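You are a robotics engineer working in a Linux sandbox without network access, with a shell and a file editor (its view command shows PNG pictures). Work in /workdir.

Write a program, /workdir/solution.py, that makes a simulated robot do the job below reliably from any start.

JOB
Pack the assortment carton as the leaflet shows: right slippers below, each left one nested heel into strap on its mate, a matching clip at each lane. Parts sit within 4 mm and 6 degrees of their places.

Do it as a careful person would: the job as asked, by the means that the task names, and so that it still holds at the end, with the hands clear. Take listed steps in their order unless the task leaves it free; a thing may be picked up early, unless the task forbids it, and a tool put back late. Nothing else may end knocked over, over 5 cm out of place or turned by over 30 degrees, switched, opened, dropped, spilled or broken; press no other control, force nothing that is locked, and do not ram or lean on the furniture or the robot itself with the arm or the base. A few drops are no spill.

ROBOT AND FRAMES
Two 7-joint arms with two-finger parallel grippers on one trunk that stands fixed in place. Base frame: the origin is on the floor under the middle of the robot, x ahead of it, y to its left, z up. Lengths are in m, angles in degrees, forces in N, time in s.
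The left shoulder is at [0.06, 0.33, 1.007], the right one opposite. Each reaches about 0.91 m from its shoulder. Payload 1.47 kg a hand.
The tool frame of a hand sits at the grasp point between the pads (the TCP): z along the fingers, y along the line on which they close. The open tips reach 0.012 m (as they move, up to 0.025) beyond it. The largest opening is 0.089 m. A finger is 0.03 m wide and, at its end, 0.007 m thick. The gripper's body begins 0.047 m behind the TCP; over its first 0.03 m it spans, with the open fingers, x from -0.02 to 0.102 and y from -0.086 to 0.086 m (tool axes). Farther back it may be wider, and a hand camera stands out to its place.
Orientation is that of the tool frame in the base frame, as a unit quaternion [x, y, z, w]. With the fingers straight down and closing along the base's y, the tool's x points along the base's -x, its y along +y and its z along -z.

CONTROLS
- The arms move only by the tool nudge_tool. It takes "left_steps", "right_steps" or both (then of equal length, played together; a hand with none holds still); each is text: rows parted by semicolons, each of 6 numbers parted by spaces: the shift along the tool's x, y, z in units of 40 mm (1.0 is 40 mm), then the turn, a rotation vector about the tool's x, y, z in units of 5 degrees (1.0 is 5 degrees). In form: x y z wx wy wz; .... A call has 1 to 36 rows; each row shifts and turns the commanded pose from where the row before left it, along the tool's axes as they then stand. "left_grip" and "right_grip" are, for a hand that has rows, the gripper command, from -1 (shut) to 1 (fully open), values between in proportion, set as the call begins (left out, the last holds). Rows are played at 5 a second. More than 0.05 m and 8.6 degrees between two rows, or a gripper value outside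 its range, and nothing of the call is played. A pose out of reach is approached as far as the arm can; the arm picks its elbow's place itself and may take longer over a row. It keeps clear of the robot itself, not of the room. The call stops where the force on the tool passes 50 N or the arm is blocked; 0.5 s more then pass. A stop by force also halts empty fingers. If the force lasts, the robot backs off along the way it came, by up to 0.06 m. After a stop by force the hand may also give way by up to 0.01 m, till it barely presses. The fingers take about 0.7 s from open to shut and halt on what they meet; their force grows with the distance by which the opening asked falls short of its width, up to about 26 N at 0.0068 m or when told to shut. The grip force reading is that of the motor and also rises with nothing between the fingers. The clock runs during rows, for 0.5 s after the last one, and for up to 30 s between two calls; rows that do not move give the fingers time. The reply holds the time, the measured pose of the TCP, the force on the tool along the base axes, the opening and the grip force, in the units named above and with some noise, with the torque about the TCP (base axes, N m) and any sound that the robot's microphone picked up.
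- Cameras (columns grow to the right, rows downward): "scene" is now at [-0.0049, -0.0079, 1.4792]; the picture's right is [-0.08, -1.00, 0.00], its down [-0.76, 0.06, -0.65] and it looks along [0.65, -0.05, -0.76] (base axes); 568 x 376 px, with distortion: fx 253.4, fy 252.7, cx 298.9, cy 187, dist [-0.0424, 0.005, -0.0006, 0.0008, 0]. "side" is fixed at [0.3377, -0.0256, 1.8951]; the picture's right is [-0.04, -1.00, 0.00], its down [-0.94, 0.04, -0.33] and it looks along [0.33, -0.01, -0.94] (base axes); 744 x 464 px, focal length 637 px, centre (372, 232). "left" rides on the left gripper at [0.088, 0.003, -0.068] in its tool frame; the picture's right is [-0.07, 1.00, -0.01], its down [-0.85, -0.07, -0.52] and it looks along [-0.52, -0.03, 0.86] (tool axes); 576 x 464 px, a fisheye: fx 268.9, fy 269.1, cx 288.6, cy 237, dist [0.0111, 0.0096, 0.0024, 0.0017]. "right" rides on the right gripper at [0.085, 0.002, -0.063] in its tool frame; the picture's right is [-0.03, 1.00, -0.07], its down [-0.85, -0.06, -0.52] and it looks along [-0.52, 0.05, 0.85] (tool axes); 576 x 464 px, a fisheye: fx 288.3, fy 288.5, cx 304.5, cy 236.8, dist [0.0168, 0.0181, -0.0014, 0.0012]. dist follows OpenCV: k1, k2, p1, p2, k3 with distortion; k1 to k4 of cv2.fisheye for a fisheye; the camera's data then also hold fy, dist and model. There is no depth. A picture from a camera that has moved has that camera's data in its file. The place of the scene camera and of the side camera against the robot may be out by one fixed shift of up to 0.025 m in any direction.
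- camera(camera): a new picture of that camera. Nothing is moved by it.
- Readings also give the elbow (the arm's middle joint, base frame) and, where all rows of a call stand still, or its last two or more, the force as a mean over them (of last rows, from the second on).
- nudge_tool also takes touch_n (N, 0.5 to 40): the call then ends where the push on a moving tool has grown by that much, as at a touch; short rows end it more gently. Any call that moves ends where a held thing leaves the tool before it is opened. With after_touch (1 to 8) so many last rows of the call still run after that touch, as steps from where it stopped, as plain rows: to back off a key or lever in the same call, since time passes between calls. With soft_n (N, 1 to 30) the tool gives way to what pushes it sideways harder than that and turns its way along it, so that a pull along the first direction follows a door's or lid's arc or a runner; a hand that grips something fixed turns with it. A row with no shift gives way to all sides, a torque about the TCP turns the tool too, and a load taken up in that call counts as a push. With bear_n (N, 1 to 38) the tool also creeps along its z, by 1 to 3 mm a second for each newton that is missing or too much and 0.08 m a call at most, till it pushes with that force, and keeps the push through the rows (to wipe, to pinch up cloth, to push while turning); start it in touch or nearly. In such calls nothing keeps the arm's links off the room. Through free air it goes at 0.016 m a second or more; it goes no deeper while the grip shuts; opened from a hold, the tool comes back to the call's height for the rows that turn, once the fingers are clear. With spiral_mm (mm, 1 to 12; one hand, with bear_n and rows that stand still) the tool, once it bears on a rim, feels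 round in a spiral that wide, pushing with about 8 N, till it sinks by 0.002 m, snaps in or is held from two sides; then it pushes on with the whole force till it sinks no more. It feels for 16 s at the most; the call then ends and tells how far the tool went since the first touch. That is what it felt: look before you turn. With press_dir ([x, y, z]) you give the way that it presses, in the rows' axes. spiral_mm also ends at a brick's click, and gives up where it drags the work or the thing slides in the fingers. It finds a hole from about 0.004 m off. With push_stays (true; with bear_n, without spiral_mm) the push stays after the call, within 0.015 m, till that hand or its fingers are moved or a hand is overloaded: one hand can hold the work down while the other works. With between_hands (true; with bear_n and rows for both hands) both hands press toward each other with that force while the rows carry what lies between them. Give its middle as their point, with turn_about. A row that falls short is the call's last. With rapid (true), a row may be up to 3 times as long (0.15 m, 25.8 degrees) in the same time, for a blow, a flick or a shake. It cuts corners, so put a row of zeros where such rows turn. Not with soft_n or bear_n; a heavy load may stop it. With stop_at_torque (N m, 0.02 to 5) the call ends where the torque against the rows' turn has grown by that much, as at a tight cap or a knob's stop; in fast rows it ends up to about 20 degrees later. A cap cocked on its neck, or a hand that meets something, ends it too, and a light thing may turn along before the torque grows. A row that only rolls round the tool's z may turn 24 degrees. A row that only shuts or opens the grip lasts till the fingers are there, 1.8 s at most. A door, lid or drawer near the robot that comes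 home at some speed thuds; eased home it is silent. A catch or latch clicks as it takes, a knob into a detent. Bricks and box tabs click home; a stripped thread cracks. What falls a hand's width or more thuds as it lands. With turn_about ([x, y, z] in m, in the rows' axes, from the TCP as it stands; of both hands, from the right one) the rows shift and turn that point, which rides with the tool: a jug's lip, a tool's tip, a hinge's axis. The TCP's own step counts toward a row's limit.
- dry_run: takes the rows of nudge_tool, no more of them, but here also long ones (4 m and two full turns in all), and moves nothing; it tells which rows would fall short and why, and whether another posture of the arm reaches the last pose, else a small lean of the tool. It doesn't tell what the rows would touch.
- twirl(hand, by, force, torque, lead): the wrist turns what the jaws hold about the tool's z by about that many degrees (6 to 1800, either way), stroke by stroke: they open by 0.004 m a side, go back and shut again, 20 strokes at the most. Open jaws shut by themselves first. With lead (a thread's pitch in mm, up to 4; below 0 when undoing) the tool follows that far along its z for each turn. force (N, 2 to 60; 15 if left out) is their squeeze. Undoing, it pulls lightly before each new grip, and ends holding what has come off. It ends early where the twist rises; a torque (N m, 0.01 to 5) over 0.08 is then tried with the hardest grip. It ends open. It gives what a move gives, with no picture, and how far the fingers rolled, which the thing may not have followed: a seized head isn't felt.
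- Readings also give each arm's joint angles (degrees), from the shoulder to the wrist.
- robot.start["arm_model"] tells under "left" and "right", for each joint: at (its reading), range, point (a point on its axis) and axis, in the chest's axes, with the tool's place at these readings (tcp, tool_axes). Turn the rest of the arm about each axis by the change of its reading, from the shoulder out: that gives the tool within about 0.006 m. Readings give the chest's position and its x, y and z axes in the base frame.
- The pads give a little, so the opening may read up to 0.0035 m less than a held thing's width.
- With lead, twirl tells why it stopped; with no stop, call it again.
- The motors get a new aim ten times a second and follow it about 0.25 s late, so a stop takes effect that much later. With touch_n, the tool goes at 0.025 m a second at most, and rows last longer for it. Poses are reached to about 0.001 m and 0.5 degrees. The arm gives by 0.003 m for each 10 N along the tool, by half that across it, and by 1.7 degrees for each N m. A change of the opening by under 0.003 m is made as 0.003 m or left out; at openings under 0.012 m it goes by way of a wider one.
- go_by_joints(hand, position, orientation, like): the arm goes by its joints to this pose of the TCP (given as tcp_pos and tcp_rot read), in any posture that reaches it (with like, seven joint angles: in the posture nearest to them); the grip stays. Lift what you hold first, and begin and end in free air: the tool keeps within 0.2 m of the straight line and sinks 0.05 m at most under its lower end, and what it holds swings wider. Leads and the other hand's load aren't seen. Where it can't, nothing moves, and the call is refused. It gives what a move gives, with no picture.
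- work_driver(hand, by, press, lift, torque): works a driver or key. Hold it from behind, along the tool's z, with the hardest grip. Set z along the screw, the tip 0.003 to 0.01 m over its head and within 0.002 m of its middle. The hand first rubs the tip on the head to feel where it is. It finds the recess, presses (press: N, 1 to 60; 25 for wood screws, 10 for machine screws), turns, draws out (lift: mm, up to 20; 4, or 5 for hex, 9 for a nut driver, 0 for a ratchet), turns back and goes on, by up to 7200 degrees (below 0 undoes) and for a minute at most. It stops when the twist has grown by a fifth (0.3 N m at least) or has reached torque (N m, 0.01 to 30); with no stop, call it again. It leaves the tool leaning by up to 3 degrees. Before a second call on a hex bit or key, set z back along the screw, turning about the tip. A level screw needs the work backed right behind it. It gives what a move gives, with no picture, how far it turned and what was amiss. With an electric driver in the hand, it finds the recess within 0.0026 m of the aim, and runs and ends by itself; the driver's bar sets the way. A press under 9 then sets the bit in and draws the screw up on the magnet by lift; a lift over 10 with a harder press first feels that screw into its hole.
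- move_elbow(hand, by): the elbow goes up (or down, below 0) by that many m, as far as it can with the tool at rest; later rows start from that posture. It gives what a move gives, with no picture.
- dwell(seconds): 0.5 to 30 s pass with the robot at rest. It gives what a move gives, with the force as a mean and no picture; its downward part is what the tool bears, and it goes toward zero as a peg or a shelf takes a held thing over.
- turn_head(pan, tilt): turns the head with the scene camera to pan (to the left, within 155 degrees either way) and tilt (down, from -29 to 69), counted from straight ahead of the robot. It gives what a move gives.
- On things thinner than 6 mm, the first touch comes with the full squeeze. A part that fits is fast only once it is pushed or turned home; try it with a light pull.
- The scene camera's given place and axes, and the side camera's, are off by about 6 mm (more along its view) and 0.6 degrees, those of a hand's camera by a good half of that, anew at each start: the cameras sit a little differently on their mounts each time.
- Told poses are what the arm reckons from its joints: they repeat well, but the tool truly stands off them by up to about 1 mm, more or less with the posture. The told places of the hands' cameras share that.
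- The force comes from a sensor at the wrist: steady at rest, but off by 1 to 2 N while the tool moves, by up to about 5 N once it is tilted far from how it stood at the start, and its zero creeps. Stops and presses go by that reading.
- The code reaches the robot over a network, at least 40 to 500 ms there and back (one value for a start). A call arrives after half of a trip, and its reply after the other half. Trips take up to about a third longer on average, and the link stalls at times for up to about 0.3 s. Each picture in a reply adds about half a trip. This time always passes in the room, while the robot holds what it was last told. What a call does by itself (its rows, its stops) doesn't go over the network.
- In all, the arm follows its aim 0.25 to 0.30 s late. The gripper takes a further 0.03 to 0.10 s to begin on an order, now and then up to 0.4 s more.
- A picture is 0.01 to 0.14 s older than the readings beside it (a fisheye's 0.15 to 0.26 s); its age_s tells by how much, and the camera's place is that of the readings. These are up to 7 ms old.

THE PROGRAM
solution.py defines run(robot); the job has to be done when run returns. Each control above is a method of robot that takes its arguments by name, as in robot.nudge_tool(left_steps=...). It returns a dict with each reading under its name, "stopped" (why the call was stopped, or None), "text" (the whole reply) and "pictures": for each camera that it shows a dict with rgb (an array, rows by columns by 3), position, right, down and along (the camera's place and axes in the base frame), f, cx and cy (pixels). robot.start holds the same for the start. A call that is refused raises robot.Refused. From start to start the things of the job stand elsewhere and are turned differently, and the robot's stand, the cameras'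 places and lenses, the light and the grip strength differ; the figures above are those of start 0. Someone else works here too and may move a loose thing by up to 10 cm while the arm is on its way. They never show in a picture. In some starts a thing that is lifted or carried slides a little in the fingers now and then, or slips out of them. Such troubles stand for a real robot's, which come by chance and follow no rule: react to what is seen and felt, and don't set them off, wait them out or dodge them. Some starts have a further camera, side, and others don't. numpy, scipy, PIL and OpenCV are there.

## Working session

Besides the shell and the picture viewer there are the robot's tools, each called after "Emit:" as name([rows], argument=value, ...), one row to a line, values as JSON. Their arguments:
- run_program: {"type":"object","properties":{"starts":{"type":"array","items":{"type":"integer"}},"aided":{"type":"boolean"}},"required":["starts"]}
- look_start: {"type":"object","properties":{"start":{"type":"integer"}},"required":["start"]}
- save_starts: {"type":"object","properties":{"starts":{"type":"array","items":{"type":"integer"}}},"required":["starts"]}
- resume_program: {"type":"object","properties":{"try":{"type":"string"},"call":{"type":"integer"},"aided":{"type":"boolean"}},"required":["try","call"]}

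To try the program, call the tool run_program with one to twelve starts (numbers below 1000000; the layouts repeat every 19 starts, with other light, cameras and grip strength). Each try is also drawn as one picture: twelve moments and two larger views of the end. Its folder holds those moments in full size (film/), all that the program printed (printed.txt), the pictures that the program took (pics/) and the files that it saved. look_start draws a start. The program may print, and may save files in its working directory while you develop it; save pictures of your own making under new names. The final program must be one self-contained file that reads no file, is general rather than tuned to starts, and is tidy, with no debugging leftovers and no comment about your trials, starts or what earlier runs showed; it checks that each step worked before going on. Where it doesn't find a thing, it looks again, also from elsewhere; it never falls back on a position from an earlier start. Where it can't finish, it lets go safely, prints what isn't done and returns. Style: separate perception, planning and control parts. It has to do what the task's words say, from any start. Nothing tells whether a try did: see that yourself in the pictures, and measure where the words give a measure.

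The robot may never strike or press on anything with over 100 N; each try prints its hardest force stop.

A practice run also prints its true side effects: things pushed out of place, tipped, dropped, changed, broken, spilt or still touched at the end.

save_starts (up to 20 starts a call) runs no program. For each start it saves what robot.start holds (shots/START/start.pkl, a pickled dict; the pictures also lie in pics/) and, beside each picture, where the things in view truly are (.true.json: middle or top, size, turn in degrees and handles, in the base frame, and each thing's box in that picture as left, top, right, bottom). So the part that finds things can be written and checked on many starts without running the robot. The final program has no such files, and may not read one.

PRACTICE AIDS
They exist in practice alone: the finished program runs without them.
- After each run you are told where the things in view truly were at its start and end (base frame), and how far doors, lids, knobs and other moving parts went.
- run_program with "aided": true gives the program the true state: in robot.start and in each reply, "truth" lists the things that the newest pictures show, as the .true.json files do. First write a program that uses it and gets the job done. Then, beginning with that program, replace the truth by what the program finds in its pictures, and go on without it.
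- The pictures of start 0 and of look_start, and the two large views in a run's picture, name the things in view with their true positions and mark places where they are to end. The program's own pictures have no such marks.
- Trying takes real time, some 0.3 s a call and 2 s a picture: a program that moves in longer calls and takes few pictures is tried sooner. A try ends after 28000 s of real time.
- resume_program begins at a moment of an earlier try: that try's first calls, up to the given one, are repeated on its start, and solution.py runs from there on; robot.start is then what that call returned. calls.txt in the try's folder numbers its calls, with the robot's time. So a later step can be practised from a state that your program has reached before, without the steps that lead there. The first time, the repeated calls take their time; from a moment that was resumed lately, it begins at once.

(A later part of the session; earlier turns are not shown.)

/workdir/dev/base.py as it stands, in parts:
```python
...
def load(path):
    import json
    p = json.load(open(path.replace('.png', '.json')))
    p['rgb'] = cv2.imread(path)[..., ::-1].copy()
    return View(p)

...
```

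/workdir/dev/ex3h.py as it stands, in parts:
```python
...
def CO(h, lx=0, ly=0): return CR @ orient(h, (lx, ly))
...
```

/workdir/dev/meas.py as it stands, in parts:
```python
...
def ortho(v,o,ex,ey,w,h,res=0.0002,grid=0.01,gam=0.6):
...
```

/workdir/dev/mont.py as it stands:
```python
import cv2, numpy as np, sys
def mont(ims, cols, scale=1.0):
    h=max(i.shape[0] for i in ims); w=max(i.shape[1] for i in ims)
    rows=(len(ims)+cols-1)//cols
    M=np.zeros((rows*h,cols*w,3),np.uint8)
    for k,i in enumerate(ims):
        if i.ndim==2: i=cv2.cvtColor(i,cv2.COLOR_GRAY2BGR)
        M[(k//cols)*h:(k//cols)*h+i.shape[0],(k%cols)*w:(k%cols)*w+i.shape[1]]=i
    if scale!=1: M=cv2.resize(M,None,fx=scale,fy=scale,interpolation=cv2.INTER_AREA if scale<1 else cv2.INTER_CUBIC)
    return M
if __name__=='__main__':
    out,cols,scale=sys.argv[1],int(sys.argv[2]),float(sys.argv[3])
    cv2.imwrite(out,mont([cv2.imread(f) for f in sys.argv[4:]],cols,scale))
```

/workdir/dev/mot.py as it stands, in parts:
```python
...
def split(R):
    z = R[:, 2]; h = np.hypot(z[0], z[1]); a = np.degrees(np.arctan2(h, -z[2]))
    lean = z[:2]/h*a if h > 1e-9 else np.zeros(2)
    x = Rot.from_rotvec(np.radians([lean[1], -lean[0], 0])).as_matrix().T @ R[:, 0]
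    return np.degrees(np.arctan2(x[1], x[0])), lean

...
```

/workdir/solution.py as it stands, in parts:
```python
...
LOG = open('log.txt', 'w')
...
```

```bash
cd /workdir && ./lg 0 150
```

```text
 T small white right-foot slipper [ -45.4 -399.3 23. ] -10.61 0 [0.736, 0.782]
grip 0.048 -> 0.0492 2.0 F [ 0.6 -0.5 1.1] 
lifted r t=257 err [ 0.2 -0. 0.1] a0.12 F [0.1 0. 0.2] w 0.0484 
 T white right-foot slipper [ -31.5 -108.9 107. ] -89 2 [0.818, 0.868] in hand [-0.7 30.1 16.4]
down r t=267 err [0.6 0.4 0.5] a0.42 F [ 0.2 -0.1 0.6] w 0.0484 
 T white right-foot slipper [ -29.4 -109.8 28. ] -89 1 [0.74, 0.788] in hand [ 0.5 30. 15.8]
grip 0.064 -> 0.064 0.0 F [ 0. -0.1 0.6] 
 T white right-foot slipper [ -29.5 -108.8 27. ] -90 0 [0.74, 0.786] in hand [-0.6 30.1 16.9]
pusher r t=279 err [-0.1 -0.3 -0.4] a0.06 F [ 0.9 -0.2 1.8] w 0.0204 
push -25 r t=281 err [ 0.1 0.3 -0.3] a0.18 F [0.6 0.2 1.7] w 0.0204 
 T white right-foot slipper [ -17.4 -110.6 27. ] -88 0 [0.74, 0.786] in hand [ 4.5 0.8 33.3]
push 0 r t=283 err [-0.1 0. 0.2] a0.21 F [0.4 0. 1.9] w 0.0204 
 T white right-foot slipper [ 7.6 -109.9 27. ] -88 0 [0.74, 0.786] in hand [ 4.2 -0. 33.8]
push 15 r t=285 err [-0.2 -0.1 -0.2] a0.24 F [1.1 0.2 1.6] w 0.0204 
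 T white right-foot slipper [ 22.6 -110.6 27. ] -88 0 [0.74, 0.786] in hand [ 4.5 0.4 33.5]
push 25 r t=288 err [ 0. 0. -0.5] a0.31 F [ 0.3 -0.2 1.6] w 0.0204 
 T white right-foot slipper [ 32.6 -110.3 27. ] -88 0 [0.74, 0.786] in hand [ 4.7 0.4 33.1]
push r t=290 err [0.6 0.2 1.1] a0.41 F [0.8 0. 1.3] w 0.0204 
 T white right-foot slipper [ 32.6 -110.3 27. ] -88 0 [0.74, 0.786] in hand [ 4.7 0.4 35. ]
 T white right-foot slipper [ 32.6 -110.3 27. ] -88 0 [0.74, 0.786] in hand [-14.1 0.4 131.9]
 T small white left-foot slipper [-140.3 -406.6 23. ] -21.61 0 [0.736, 0.782]
grip 0.048 -> 0.0484 2.6 F [-0.2 -0.2 1.5] 
lifted r t=309 err [-0.4 0.2 0.2] a0.29 F [0.1 0. 0.5] w 0.0476 
 T white left-foot slipper [ -47.5 -109.3 132. ] 89 4 [0.841, 0.895] in hand [ 0.3 31.1 17.3]
STOP 319.9 stopped in row 17 (right hand): the held thing left the tool; the commanded pose is now th
down r t=320 err [ 0.2 0.5 -0.4] a0.36 F [ 0.5 -0.5 0.7] w 0.0476 the held thing left the tool; 
 T white right-foot slipper [ 32.6 -110.3 27. ] -88 0 [0.74, 0.786] in hand [ -1.4 116.5 35.1]
 T white left-foot slipper [ -48.4 -110.3 61. ] 87 10 [0.76, 0.833] in hand [-1. 30.7 15.9]
in r t=322 err [ 0.7 0.3 -0.5] a0.33 F [-0.3 -0.7 0.3] w 0.0476 
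 T white right-foot slipper [ 32.6 -110.3 27. ] -88 0 [0.74, 0.786] in hand [ -1.1 101.7 35.9]
 T white left-foot slipper [ -33.5 -107.9 56. ] 88 11 [0.755, 0.83] in hand [ 1.6 31.6 18.8]
level r t=325 err [-0.5 -0.2 0.9] a0.47 F [ 0.2 -0.1 0.5] w 0.0476 
 T white right-foot slipper [ 32.6 -110.3 27. ] -88 0 [0.74, 0.786] in hand [ 0.6 95.5 37.8]
 T white left-foot slipper [ -31.5 -108.9 46. ] 88 6 [0.755, 0.81] in hand [ 1.6 31.4 18.7]
z r t=328 err [-0.6 -0. -0.3] a0.28 F [ 0.1 -0.1 0.4] w 0.0472 
 T white right-foot slipper [ 32.6 -110.3 27. ] -88 0 [0.74, 0.786] in hand [-0.8 95.6 33.6]
 T white left-foot slipper [ -31.5 -106.9 45. ] 87 4 [0.753, 0.809] in hand [ 3. 31.5 15.5]
z r t=330 err [ 0.5 -0.1 -0.3] a0.28 F [ 0.3 -0.3 1.2] w 0.0472 
 T white right-foot slipper [ 33.6 -111.3 27. ] -89 0 [0.74, 0.786] in hand [-0.9 95.6 31.5]
 T white left-foot slipper [ -30.5 -107.9 45. ] 86 4 [0.753, 0.809] in hand [ 2.4 31.4 13.5]
z r t=333 err [-0.6 -0.1 0.4] a0.28 F [ 0.3 -0.2 0.4] w 0.0472 
 T white right-foot slipper [ 32.6 -112.3 27. ] -90 0 [0.74, 0.787] in hand [-1.9 95.7 30.2]
 T white left-foot slipper [ -31.5 -106.9 45. ] 86 5 [0.752, 0.81] in hand [ 3.4 31.5 12.2]
grip 0.064 -> 0.064 0.1 F [0.3 0.1 0.6] 
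 T white right-foot slipper [ 33.6 -112.3 27. ] -90 0 [0.74, 0.786] in hand [-2.6 96.6 30.3]
 T white left-foot slipper [ -29.5 -107.8 44. ] 86 1 [0.757, 0.804] in hand [ 2.1 33.5 13.3]
 T white right-foot slipper [ 33.6 -112.3 27. ] -90 0 [0.74, 0.786] in hand [ -3. 96.3 119.9]
 T white left-foot slipper [ -29.5 -107.8 44. ] 86 1 [0.757, 0.804] in hand [ 1.7 33.2 102.9]
 T white right-foot slipper [ 33.6 -112.3 27. ] -90 0 [0.74, 0.786] in hand [ -3. 96.3 119.9]
 T white left-foot slipper [ -29.5 -107.8 44. ] 86 1 [0.757, 0.804] in hand [ 1.7 33.2 102.9]
 T white right-foot slipper [ 33.6 -112.3 27. ] -90 0 [0.74, 0.786] in hand [ 34.1 1.9 102.6]
 T white left-foot slipper [ -29.5 -107.8 44. ] 86 1 [0.757, 0.804] in hand [-29.1 -2.6 86. ]
 T white right-foot slipper [ 33.6 -112.3 27. ] -90 0 [0.74, 0.786] in hand [ 1.5 2.1 120.8]
 T white left-foot slipper [ -29.5 -107.8 44. ] 86 1 [0.757, 0.804] in hand [-43.7 -2.3 73.5]
 T white right-foot slipper [ 33.6 -112.3 27. ] -90 0 [0.74, 0.786] in hand [-13.9 2.5 160.5]
 T white left-foot slipper [ -29.5 -107.8 44. ] 86 1 [0.757, 0.804] in hand [-36.2 -2. 99.1]
```

```bash
cd /workdir && f=($(ls runs/011_start0/pics/*right.png)); n=${#f[@]}; python dev/mont.py v/a.png 3 1.0 ${f[$((n-20))]} ${f[$((n-13))]} ${f[$((n-9))]} ${f[$((n-3))]} ${f[$((n-2))]} ${f[$((n-1))]}
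```

```text
(no output)
```

View /workdir/v/a.png

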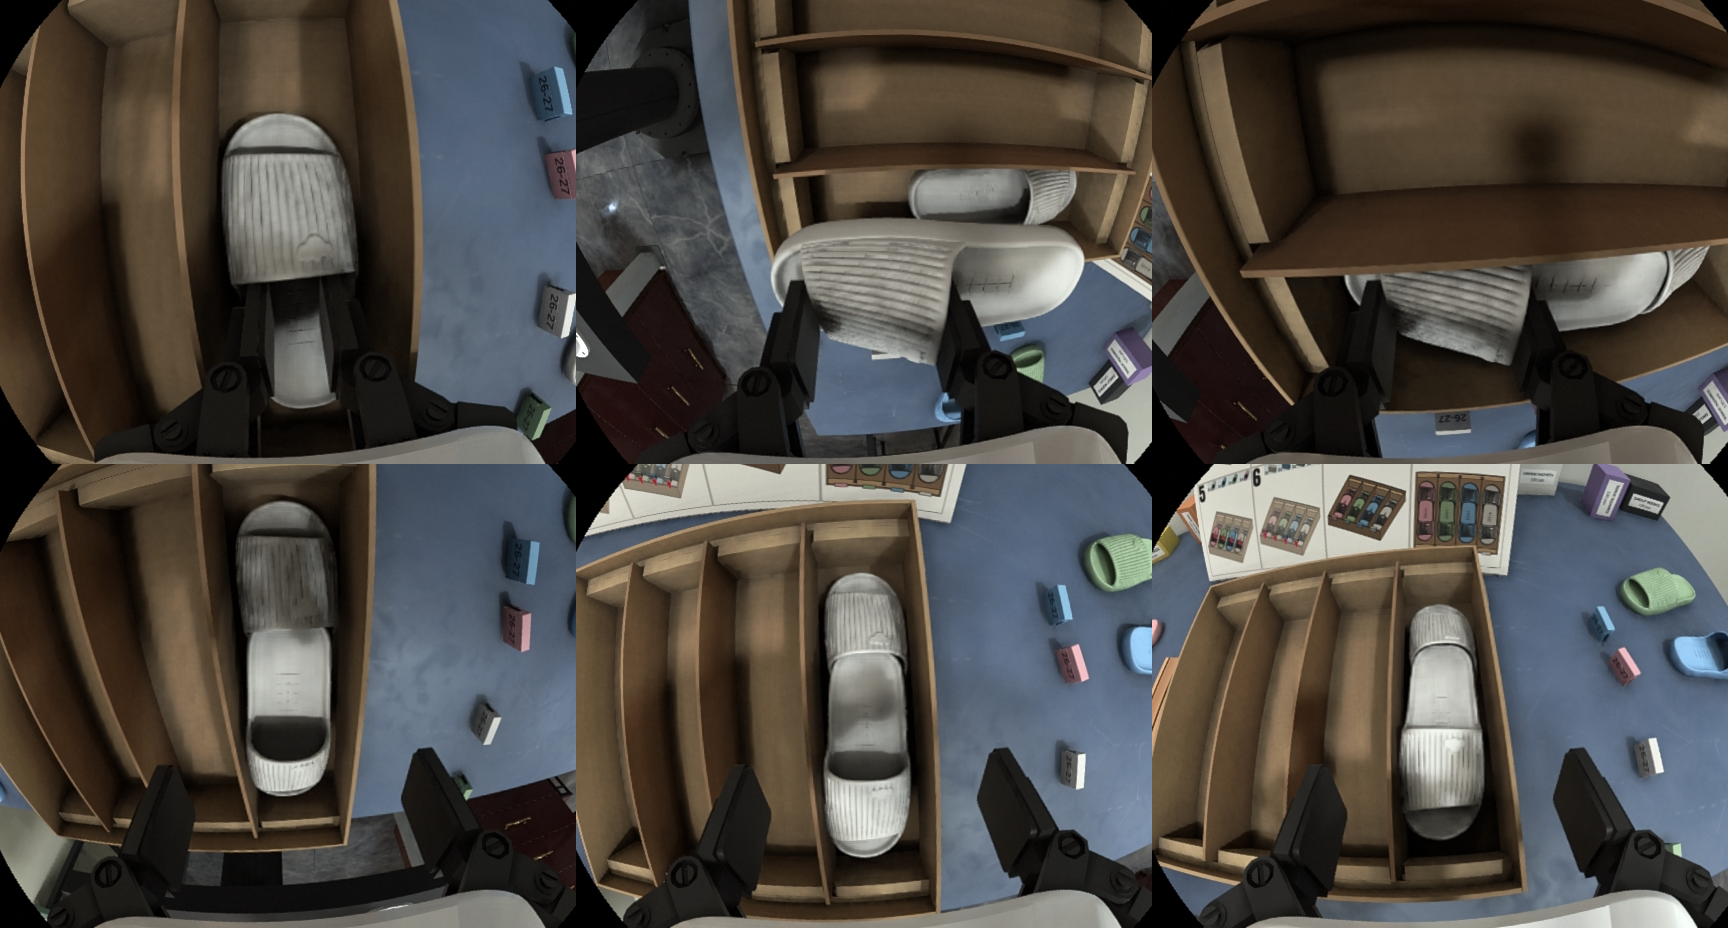

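```bash
cd /workdir && cat > dev/leaf2.py <<'E'
import sys; sys.path.insert(0,'/workdir/dev')
from meas import *
from scipy.signal import find_peaks
from scipy.ndimage import gaussian_filter1d as gf
P='runs/004_start0/pics/'; o,ex,ey=np.load('dev/leaf0.npy')
ims=[ortho(load(P+n+'_right.png'),o+.162*ex+.082*ey,ex,ey,.112,.108,0.00016,0,1.0) for n in ('043','046','048','051')]
src=np.float32([[1190-1150,44],[1810-1150,48],[1813-1150,645],[1179-1150,641]])
S=3; W,H=297.6,280.1; m=15
dst=np.float32([[m,m],[m+W,m],[m+W,m+H],[m,m+H]])*S
M=cv2.getPerspectiveTransform(src,dst); size=(int((W+2*m)*S),int((H+2*m)*S))
ref=cv2.warpPerspective(ims[0],M,size,flags=cv2.INTER_CUBIC)
g=ref.astype(float).mean(2)
def mins(p,off):
    p=gf(p,1); i,_=find_peaks(-p,prominence=7)
    return np.round([(k+0.5*(p[k-1]-p[k+1])/(p[k-1]-2*p[k]+p[k+1]))/S-off for k in i],1)
np.set_printoptions(suppress=True,linewidth=220)
for y in (-135,-110,-36.7,36.7,110,135):
    c=int((m+W/2+y)*S); a=mins(g[:,c-6:c+7].mean(1),m+H/2); print('col',y,a[(abs(a)>80)|((abs(a)>30)&(abs(a)<42))])
for x in (-128,-95,-60,0,60,95,128):
    c=int((m+H/2+x)*S); print('row',x,mins(g[c-4:c+5].mean(0),m+W/2))
cv2.imwrite('v/a.png',(255*(ref/255.)**.7).astype(np.uint8))
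E
python dev/leaf2.py
```

```text
col -135 [-137.5 -121.4  -94.2  -88.7  -30.8   35.1   89.2  118.6  137.4]
col -110 [-136.8 -130.7 -120.9 -106.8  -38.8   82.7  106.8  121.1  132.6  141.6]
col -36.7 [-137.3 -121.3 -107.2   83.1  107.   121.1  134.7  141. ]
col 36.7 [-138.  -120.7 -106.9  -83.3  -37.1   38.7   83.4  107.6  120.8  134.5  141.7]
col 110 [-137.1 -130.5 -121.3 -107.2  -80.7  -37.5   38.    83.1   92.8  107.9  120.7  134.   142.4]
col 135 [-138.1 -121.   -84.5   35.1   84.    89.8  118.7  137.2]
row -128 [-146.9  -71.2  -57.6   -1.4   70.8   74.9  145.3]
row -95 [-147.  -134.8  -89.8  -73.1  -61.3  -16.6   -0.    12.4   57.5   72.    85.9  131.4  147.4]
row -60 [-146.3 -140.8 -129.  -123.2 -116.7 -106.9 -102.5  -96.7  -88.9  -79.9  -74.7  -66.9  -56.7  -45.   -34.4  -30.4  -25.7  -19.3  -13.2   -6.7    1.1    6.1   22.7   33.6   43.4   49.3   57.6   67.1   72.3   80.1   91.7
  103.5  109.6  120.3  131.2  140.9  147.2]
row 0 [-162.6 -146.  -136.  -110.9  -84.2  -73.1  -62.6  -37.6  -11.1    0.8   10.9   36.8   62.5   73.4   84.4  110.1  136.1  145.8]
row 60 [-162.5 -147.2 -140.9 -126.  -118.9 -106.8 -100.3  -87.6  -79.6  -73.8  -66.7  -56.9  -42.8  -37.2  -30.7  -15.    -6.7    0.6    6.3   20.3   34.3   40.1   47.1   56.6   68.3   74.    79.4   92.6   99.8  107.2  114.
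  121.2  132.1  147.1]
row 95 [-146.9 -134.2  -87.9  -75.3  -60.6  -15.4   -1.2   12.5   58.6   74.4   85.8  132.6  146.6]
row 128 [-146.4  -70.5    2.2   76.2  146.2]
```

View /workdir/v/a.png

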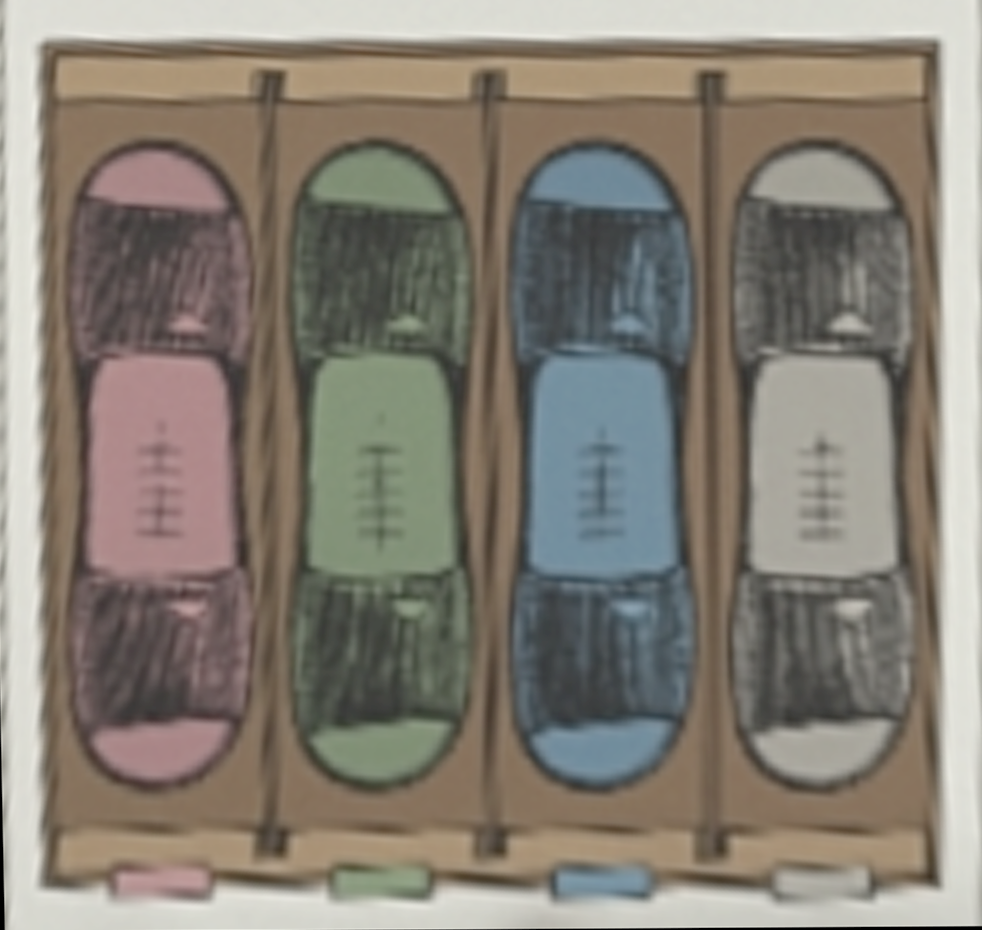

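```bash
cd /workdir
cat > dev/lay.py <<'E'
import sys,json,glob; sys.path.insert(0,'/workdir/dev')
import numpy as np
from scipy.spatial.transform import Rotation as Rot
def things(n):
    out={}
    for f in glob.glob(f'/workdir/shots/{n}/pics/*.true.json'):
        for t in json.load(open(f))['things']: out[(t['name'],tuple(t['centre']))]=t
    return list(out.values())
def slack(p,z,S):
    d=p-0.247*z-S; a=d@z; r=np.linalg.norm(d-a*z); return 0.649-np.hypot(a,r-0.076)
if __name__=='__main__':
  for n in range(19):
    o=[]
    for t in things(n):
        c=np.array(t['centre']); c[2]=t['foot_top_z'][0]; S=np.array([.06,.33*np.sign(c[1]),1.007]); Y=Rot.from_euler('z',t['yaw'],degrees=True).as_matrix()
        if t['tilt']: o.append('TILT '+t['name'])
        if 'slipper' in t['name'] or 'clip' in t['name']:
            sl='slipper' in t['name']; u=Y[:,0]*np.sign(Y[:,0]@(c-S))
            for a in range(0,56,5):
                s,k=np.sin(np.radians(a)),np.cos(np.radians(a)); z=u*s-[0,0,k]
                tip=c+Y@[0,.0315,.016]+u*.015*k*min(1,a/25)+[0,0,.015*s] if sl else c+[0,0,.004+.015*s]
                m=slack(tip-z*.023,z,S)
                if m>.006: break
            if a>20: o.append((t['name'].split()[1][0]+t['name'].split()[2][0].upper() if sl else 'clip')+'%d'%a+('(%.0f,yaw%d)'%(m*1e3,t['yaw']) if m<.006 else ''))
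    print(n,*o)
E
python dev/lay.py; sed -n 1,60p dev/ex2.py | grep -n -i "view_pose" | tail -3
```

```text
0
1 gR50 clip25
2 wR55(-12,yaw-33) wL30
3 bR45
4 gR35 bR45
5 bR35
6 bR50
7 pR30 clip25 bR40
8 gR35 wR35
9 gR35 wR25
10 gR40 bR30
11 gR35 bR55(-7,yaw-35)
12 clip35 gR30
13 bR40 wR50
14 gR30 wR40
15 wR30 wL40
16 gR35 clip35 bR40
17 gR50 wR40
18 wR55(-32,yaw-46) wL45
17:        p = A.view_pose(t, d, O) + O @ A.cam_R[1]*up*d
```

```bash
cd /workdir && cat > dev/lay2.py <<'E'
from lay import *
def Rz(a): return Rot.from_euler('z',a,degrees=True).as_matrix()
for n in range(19):
    for t in things(n):
        if 'slipper' not in t['name']: continue
        c=np.array(t['centre']); c[2]=t['foot_top_z'][0]; S=np.array([.06,.33*np.sign(c[1]),1.007]); Y=Rz(t['yaw'])
        def need(kind,dl,side=0):
            for a in range(0,61,5):
                s,k=np.sin(np.radians(a)),np.cos(np.radians(a))
                for d in (-dl,dl):
                  for sg in (1,-1):
                   for sd in (side,-side):
                    for y in ((.0315,) if kind==0 else (-.048,.035)):
                        u=Rz(d)@Y[:,kind]*sg; z=u*s-[0,0,k]; z=Rot.from_rotvec(u*np.radians(sd)).apply(z)
                        tip=c+Y@[0,y,.016]+u*.015*k*min(1,a/25)+[0,0,.015*s] if kind==0 else c+Y@[0,y,.003+.015*s]+u*.015*k*min(1,a/25)
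                        if slack(tip-z*.023,z,S)>.006: return a
            return 99
        if need(0,0)>=40: print(n,t['name'][6:18],c[:2],t['yaw'],'%.3f'%np.linalg.norm((c-S)[:2]),'strap',need(0,0),need(0,12),need(0,12,10),'cross',need(1,0),need(1,15),need(1,15,8),need(1,30,8))
E
cd dev; python lay2.py; cd ..; python dev/mont.py v/a.png 3 1.0 shots/2/pics/000_scene.png shots/11/pics/000_scene.png shots/18/pics/000_scene.png;  ls shots/{2,11,18,21}/pics/*side.png
```

```text
1 green right- [0.873 0.26 ] -45.0 0.816 strap 50 40 35 cross 35 25 20 20
2 white right- [ 0.925 -0.391] -33.0 0.867 strap 99 99 60 cross 99 99 99 40
3 blue right-f [0.92 0.28] -177.0 0.861 strap 45 45 45 cross 99 99 99 99
4 blue right-f [0.929 0.38 ] 170.0 0.870 strap 45 45 45 cross 99 99 99 99
6 blue right-f [0.891 0.192] -162.0 0.842 strap 50 45 40 cross 99 99 40 30
7 blue right-f [0.906 0.341] -174.0 0.846 strap 40 40 40 cross 99 99 99 99
10 green right- [ 0.911 -0.447] 0.0 0.859 strap 40 40 40 cross 99 99 99 99
11 blue right-f [ 0.915 -0.463] -35.0 0.865 strap 99 60 55 cross 99 99 99 45
13 blue right-f [0.91  0.262] 153.0 0.853 strap 40 35 35 cross 99 99 99 45
13 white right- [ 0.896 -0.485] -32.0 0.850 strap 50 45 45 cross 99 99 99 40
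14 white right- [0.905 0.334] 139.0 0.845 strap 40 35 30 cross 60 40 30 30
15 white left-f [0.89 0.31] -25.0 0.830 strap 40 40 35 cross 99 99 40 30
16 blue right-f [0.9   0.263] 179.0 0.843 strap 40 40 35 cross 99 99 99 99
17 green right- [0.93  0.251] 14.0 0.874 strap 50 45 45 cross 99 99 99 99
17 white right- [ 0.886 -0.467] -27.0 0.837 strap 40 40 40 cross 99 99 99 35
18 white right- [ 0.917 -0.412] -46.0 0.861 strap 99 99 99 cross 99 45 35 35
18 white left-f [0.92  0.292] -6.0 0.861 strap 45 45 45 cross 99 99 99 99
shots/11/pics/000_side.png
shots/18/pics/000_side.png
shots/2/pics/000_side.png
shots/21/pics/000_side.png
```

View /workdir/v/a.png

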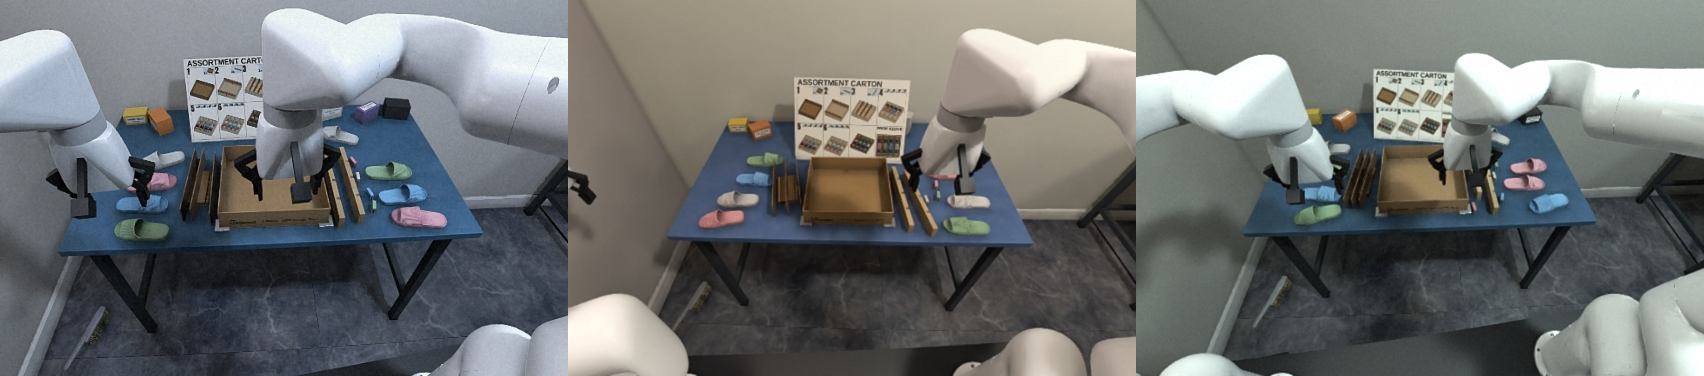

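```bash
mkdir -p /workdir/src && cd /workdir && cat > src/10_geometry.py <<'E'
"""Packs the assortment carton: end pieces, dividers, right slippers, left slippers, clips.

Lengths are in mm and angles in degrees; only View and Arm deal in the robot's metres.
The parts' measures are those of a set of scale 1. The set's true scale is taken from the carton.
"""
import copy
import itertools

import cv2
import numpy as np
from scipy.optimize import linear_sum_assignment
from scipy.spatial.transform import Rotation

# ======================================================================================================
# Geometry
# ======================================================================================================

X, Y, Z = np.eye(3)


def vec(*values):
    return np.array(values, float)


def unit(v):
    return v / (np.linalg.norm(v, axis=-1, keepdims=True) + 1e-12)


def wrap(angle, period=360):
    return (angle + period / 2) % period - period / 2


def sin(angle):
    return np.sin(np.radians(angle))


def cos(angle):
    return np.cos(np.radians(angle))


def bearing(v):
    return np.degrees(np.arctan2(v[1], v[0]))


def turn(rotation_vector):
    return cv2.Rodrigues(np.radians(rotation_vector))[0]


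def angle_of(R):
    return np.degrees(np.arccos(np.clip((np.trace(R) - 1) / 2, -1, 1)))


class Pose:
    """A rigid frame. `a @ b` chains two frames, `a(points)` maps points out of the frame."""

    def __init__(self, p=(0, 0, 0), R=None, yaw=0):
        self.p = np.array(p, float)
        self.R = turn(Z * yaw) if R is None else R

    def __matmul__(self, other):
        return Pose(self(other.p), self.R @ other.R)

    def __call__(self, points):
        return np.asarray(points, float) @ self.R.T + self.p

    @property
    def inverse(self):
        return Pose(-self.p @ self.R, self.R.T)

    @property
    def yaw(self):
        return bearing(self.R[:, 0])

    @property
    def tilt(self):
        return np.degrees(np.arccos(np.clip(self.R[2, 2], -1, 1)))

    def shifted(self, by):
        return Pose(self.p + by, self.R)

    def turned(self, rotation_vector, about=None):
        R, about = turn(rotation_vector), self.p if about is None else about
        return Pose(about + R @ (self.p - about), R @ self.R)


class Box:
    def __init__(self, pose, low, high):
        self.pose, self.low, self.high = pose, vec(*low), vec(*high)

    def distance(self, points):
        """Signed distance of each point: below zero inside the box."""
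        local = self.pose.inverse(points)
        out = np.maximum(self.low - local, local - self.high)
        return np.linalg.norm(np.maximum(out, 0), axis=-1) + np.minimum(out.max(-1), 0)

    def hides(self, eye, points, margin):
        """Whether the box, grown by the margin, stands between the eye and each point."""
        inward = self.pose.inverse
        origin = inward(eye)
        ray = inward(points) - origin + 1e-9
        a, b = (self.low - margin - origin) / ray, (self.high + margin - origin) / ray
        return np.maximum(np.minimum(a, b).max(-1), 0) < np.minimum(np.maximum(a, b).min(-1), 1)


def hand_rotation(heading, lean=(0, 0)):
    """The hand with its camera side toward `heading`, the fingers leaning off the vertical toward (x, y)."""
    return turn(vec(lean[1], -lean[0], 0)) @ turn(Z * heading) @ np.diag([1.0, -1.0, -1.0])


def heading_and_lean(R):
    lean = unit(R[:2, 2]) * np.degrees(np.arccos(np.clip(-R[2, 2], -1, 1)))
    return bearing(turn(vec(-lean[1], lean[0], 0)) @ R[:, 0]), lean


def finger_reach(opening):
    """How far the fingertips stand beyond the TCP at this opening."""
    return np.sqrt(55.0 ** 2 - (opening / 2 - 9) ** 2) - 30.07


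def at_tips(point, R, opening):
    """The TCP pose that puts the middle between the fingertips on the point."""
    return Pose(point - R[:, 2] * finger_reach(opening), R)


class Trouble(Exception):
    """A step did not go as planned."""
E
cat > src/20_view.py <<'E'


# ======================================================================================================
# Perception
# ======================================================================================================

class View:
    """One picture of a hand's fisheye camera, with the pose and opening of the hand that took it."""

    def __init__(self, picture, hand, opening):
        axes = np.array([picture['right'], picture['down'], picture['along']], float).T
        self.told = Pose(1000 * vec(*picture['position']), Rotation.from_matrix(axes).as_matrix())
        self.pose, self.hand, self.opening = self.told, hand, opening
        self.focal = vec(picture['f'], picture['fy'])
        self.centre = vec(picture['cx'], picture['cy']) - 0.5
        self.lens = np.r_[picture['dist'][3::-1], 1.0]
        self.image = cv2.GaussianBlur(np.asarray(picture['rgb'], np.float32), (0, 0), 0.6)

    def corrected(self, mount_error):
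        view = copy.copy(self)
        view.pose = self.told @ mount_error
        return view

    def project(self, points):
        q = (points - self.pose.p) @ self.pose.R
        radius = np.hypot(q[..., 0], q[..., 1]) + 1e-9
        angle = np.arctan2(radius, q[..., 2])
        return q[..., :2] * (angle * np.polyval(self.lens, angle ** 2) / radius)[..., None] * self.focal + self.centre

    def sample(self, pixels, how=cv2.INTER_LINEAR):
        grid = pixels.astype(np.float32).reshape(-1, pixels.shape[-2], 2)
        return cv2.remap(self.image, grid, None, how, borderMode=cv2.BORDER_REPLICATE).reshape(*pixels.shape[:-1], 3)

    def shows(self, points, screens=()):
        """Whether each point is in the picture, hidden neither by the hand nor by one of the boxes."""
        pixels = self.project(points)
        size = vec(*self.image.shape[1::-1])
        seen = np.all((pixels > 6) & (pixels < size - 7), -1) & (np.linalg.norm(pixels - size / 2, axis=-1) < 300)
        for box in hand_boxes(self.hand, self.opening) + list(screens):
            seen &= ~box.hides(self.pose.p, points, 1.0)
        return seen


def hand_boxes(hand, opening):
    """Fingers, knuckles, links and palm of a hand."""
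    tip, inner = finger_reach(opening), opening / 2
    boxes = [Box(hand, (-32, -54, -130), (32, 54, -45))]
    for side in (Pose(), Pose(yaw=180)):
        boxes += [Box(hand @ side, (-15, inner, tip - 42), (15, inner + 7, tip)),
                  Box(hand @ side, (-8, inner, tip - 42), (8, inner + 13, tip - 5)),
                  Box(hand @ side, (-17, inner, tip - 54), (17, inner + 19, tip - 36)),
                  Box(hand @ side, (-17, 0, -50), (17, inner + 46, tip - 50))]
    return boxes
E
cat > src/60_arm.py <<'E'


# ======================================================================================================
# Control
# ======================================================================================================

class Arm:
    """One arm with its gripper and its camera."""

    WIDE = 89.0

    def __init__(self, robot, side):
        self.robot, self.side = robot, side
        self.sign = 1 if side == 'left' else -1
        self.shoulder = vec(60, 330 * self.sign, 1007)
        self.mount_error = Pose()
        self._read(robot.dwell(seconds=0.5))
        self.mount = self.pose.inverse @ self.look().told

    def _read(self, reply):
        def reading(name):
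            return np.array(reply[f'{self.side}_{name}'], float)
        self.pose = Pose(1000 * reading('tcp_pos'), Rotation.from_quat(reading('tcp_rot')).as_matrix())
        self.force, self.torque = reading('contact_force'), reading('ft_torque')
        self.opening = 1000 * float(reading('grip_width'))

    def azimuth(self, point):
        return bearing(point - self.shoulder)

    def slack(self, pose):
        """How much farther the arm could stretch with its TCP at this pose."""
        wrist = (pose((0, 0, -247)) - self.shoulder) @ pose.R
        return 649 - np.hypot(wrist[2], np.hypot(*wrist[:2]) - 76)

    def look(self):
        picture = self.robot.camera(camera=self.side)['pictures'][self.side]
        return View(picture, self.pose, self.opening).corrected(self.mount_error)

    def _steps(self, poses, step, swing):
        """Poses along straight lines. The camera side never swings through the wrist's dead zone at the back."""
        start = self.pose
        for end in poses:
            (h0, l0), (h1, l1) = heading_and_lean(start.R), heading_and_lean(end.R)
            h0, h1 = (self.azimuth(e.p) + wrap(h - self.azimuth(e.p)) for h, e in ((h0, start), (h1, end)))
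            count = int(np.ceil(max(np.linalg.norm(end.p - start.p) / step,
                                    (abs(h1 - h0) + np.linalg.norm(l1 - l0)) / swing, 1)))
            for t in np.arange(1, count + 1) / count:
                yield Pose(start.p + t * (end.p - start.p), hand_rotation(h0 + t * (h1 - h0), l0 + t * (l1 - l0)))
            start = end

    def move(self, *poses, step=40, swing=8, settle=0, grip=None, **options):
        """Moves through the poses. Returns why the robot stopped short, or None."""
        path = [self.pose] + list(self._steps(poses, step, swing))
        path += path[-1:] * settle
        rows = []
        for a, b in zip(path, path[1:]):
            change = a.inverse @ b
            row = np.r_[change.p / 40, Rotation.from_matrix(change.R).as_rotvec(degrees=True) / 5]
            rows.append(' '.join('%.5f' % value for value in row))
        if grip is not None:
            options[f'{self.side}_grip'] = float(np.clip(2 * grip / self.WIDE - 1, -1, 1))
        for first in range(0, len(rows), 36):
            reply = self.robot.nudge_tool(**{f'{self.side}_steps': '; '.join(rows[first:first + 36])}, **options)
            self._read(reply)
            if reply['stopped']:
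                return reply['stopped']
        return None
E
cat > dev/collect.py <<'E'

import pickle
def viewpoint(arm, target, heading, lean, dist):
    out = unit((target - arm.shoulder)[:2])
    for extra in range(0, 60, 3):
        R = hand_rotation(heading, vec(*lean) + out*extra)
        pose = Pose(target - R @ arm.mount((0, 0, dist)), R)
        if arm.slack(pose) > 12: return pose
def run(robot):
    D = {}; LOG = open('log.txt', 'w')
    L, R = Arm(robot, 'left'), Arm(robot, 'right')
    park = lambda A: A.move(Pose((450, 400*A.sign, 1020), hand_rotation(0)))
    def shot(A, key, *a):
        p = viewpoint(A, *a); s = A.move(p, settle=3)
        r = robot.camera(camera=A.side); D.setdefault((A.side, key), []).append((r['pictures'][A.side], A.pose.p, A.pose.R, A.opening))
        q = robot.dwell(seconds=0.5)
        print(A.side, key, q['time_s'], np.round(p.p), np.round(A.pose.p - p.p, 1), np.round(q[A.side + '_joint angles']), s, file=LOG, flush=True)
    park(L)
    for A in (R, L):
        c = vec(705, -40, 800); s = A.sign
        shot(A, 'cal', c, 0, (31, 0), 320)
        for h, l, d in ((80, (15, 0), 290), (40, (25, -20*s), 260), (0, (50, 0), 280), (-40, (25, 15*s), 260), (-80, (15, 0), 290)):
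            shot(A, 'cal', c, h - 15*s, l, d)
        if A is R:
            for y in (-60, -200): shot(A, 'leaf', vec(930, y, 820), 0, (60, 0), 270)
        for x, y in ((640, 270), (790, 270), (790, 430), (640, 430)):
            shot(A, 'side', vec(x, -40 + s*y, 740), 0, (31 if x < 700 else 38, 0), 310)
        park(A)
    pickle.dump(D, open('data.pkl', 'wb'))
E
cat src/10_geometry.py src/20_view.py src/60_arm.py dev/collect.py > solution.py; python -c "import solution"; df -h /workdir | tail -1
```

```text
/dev/vda        252G  1.7G   80G   2% /
```

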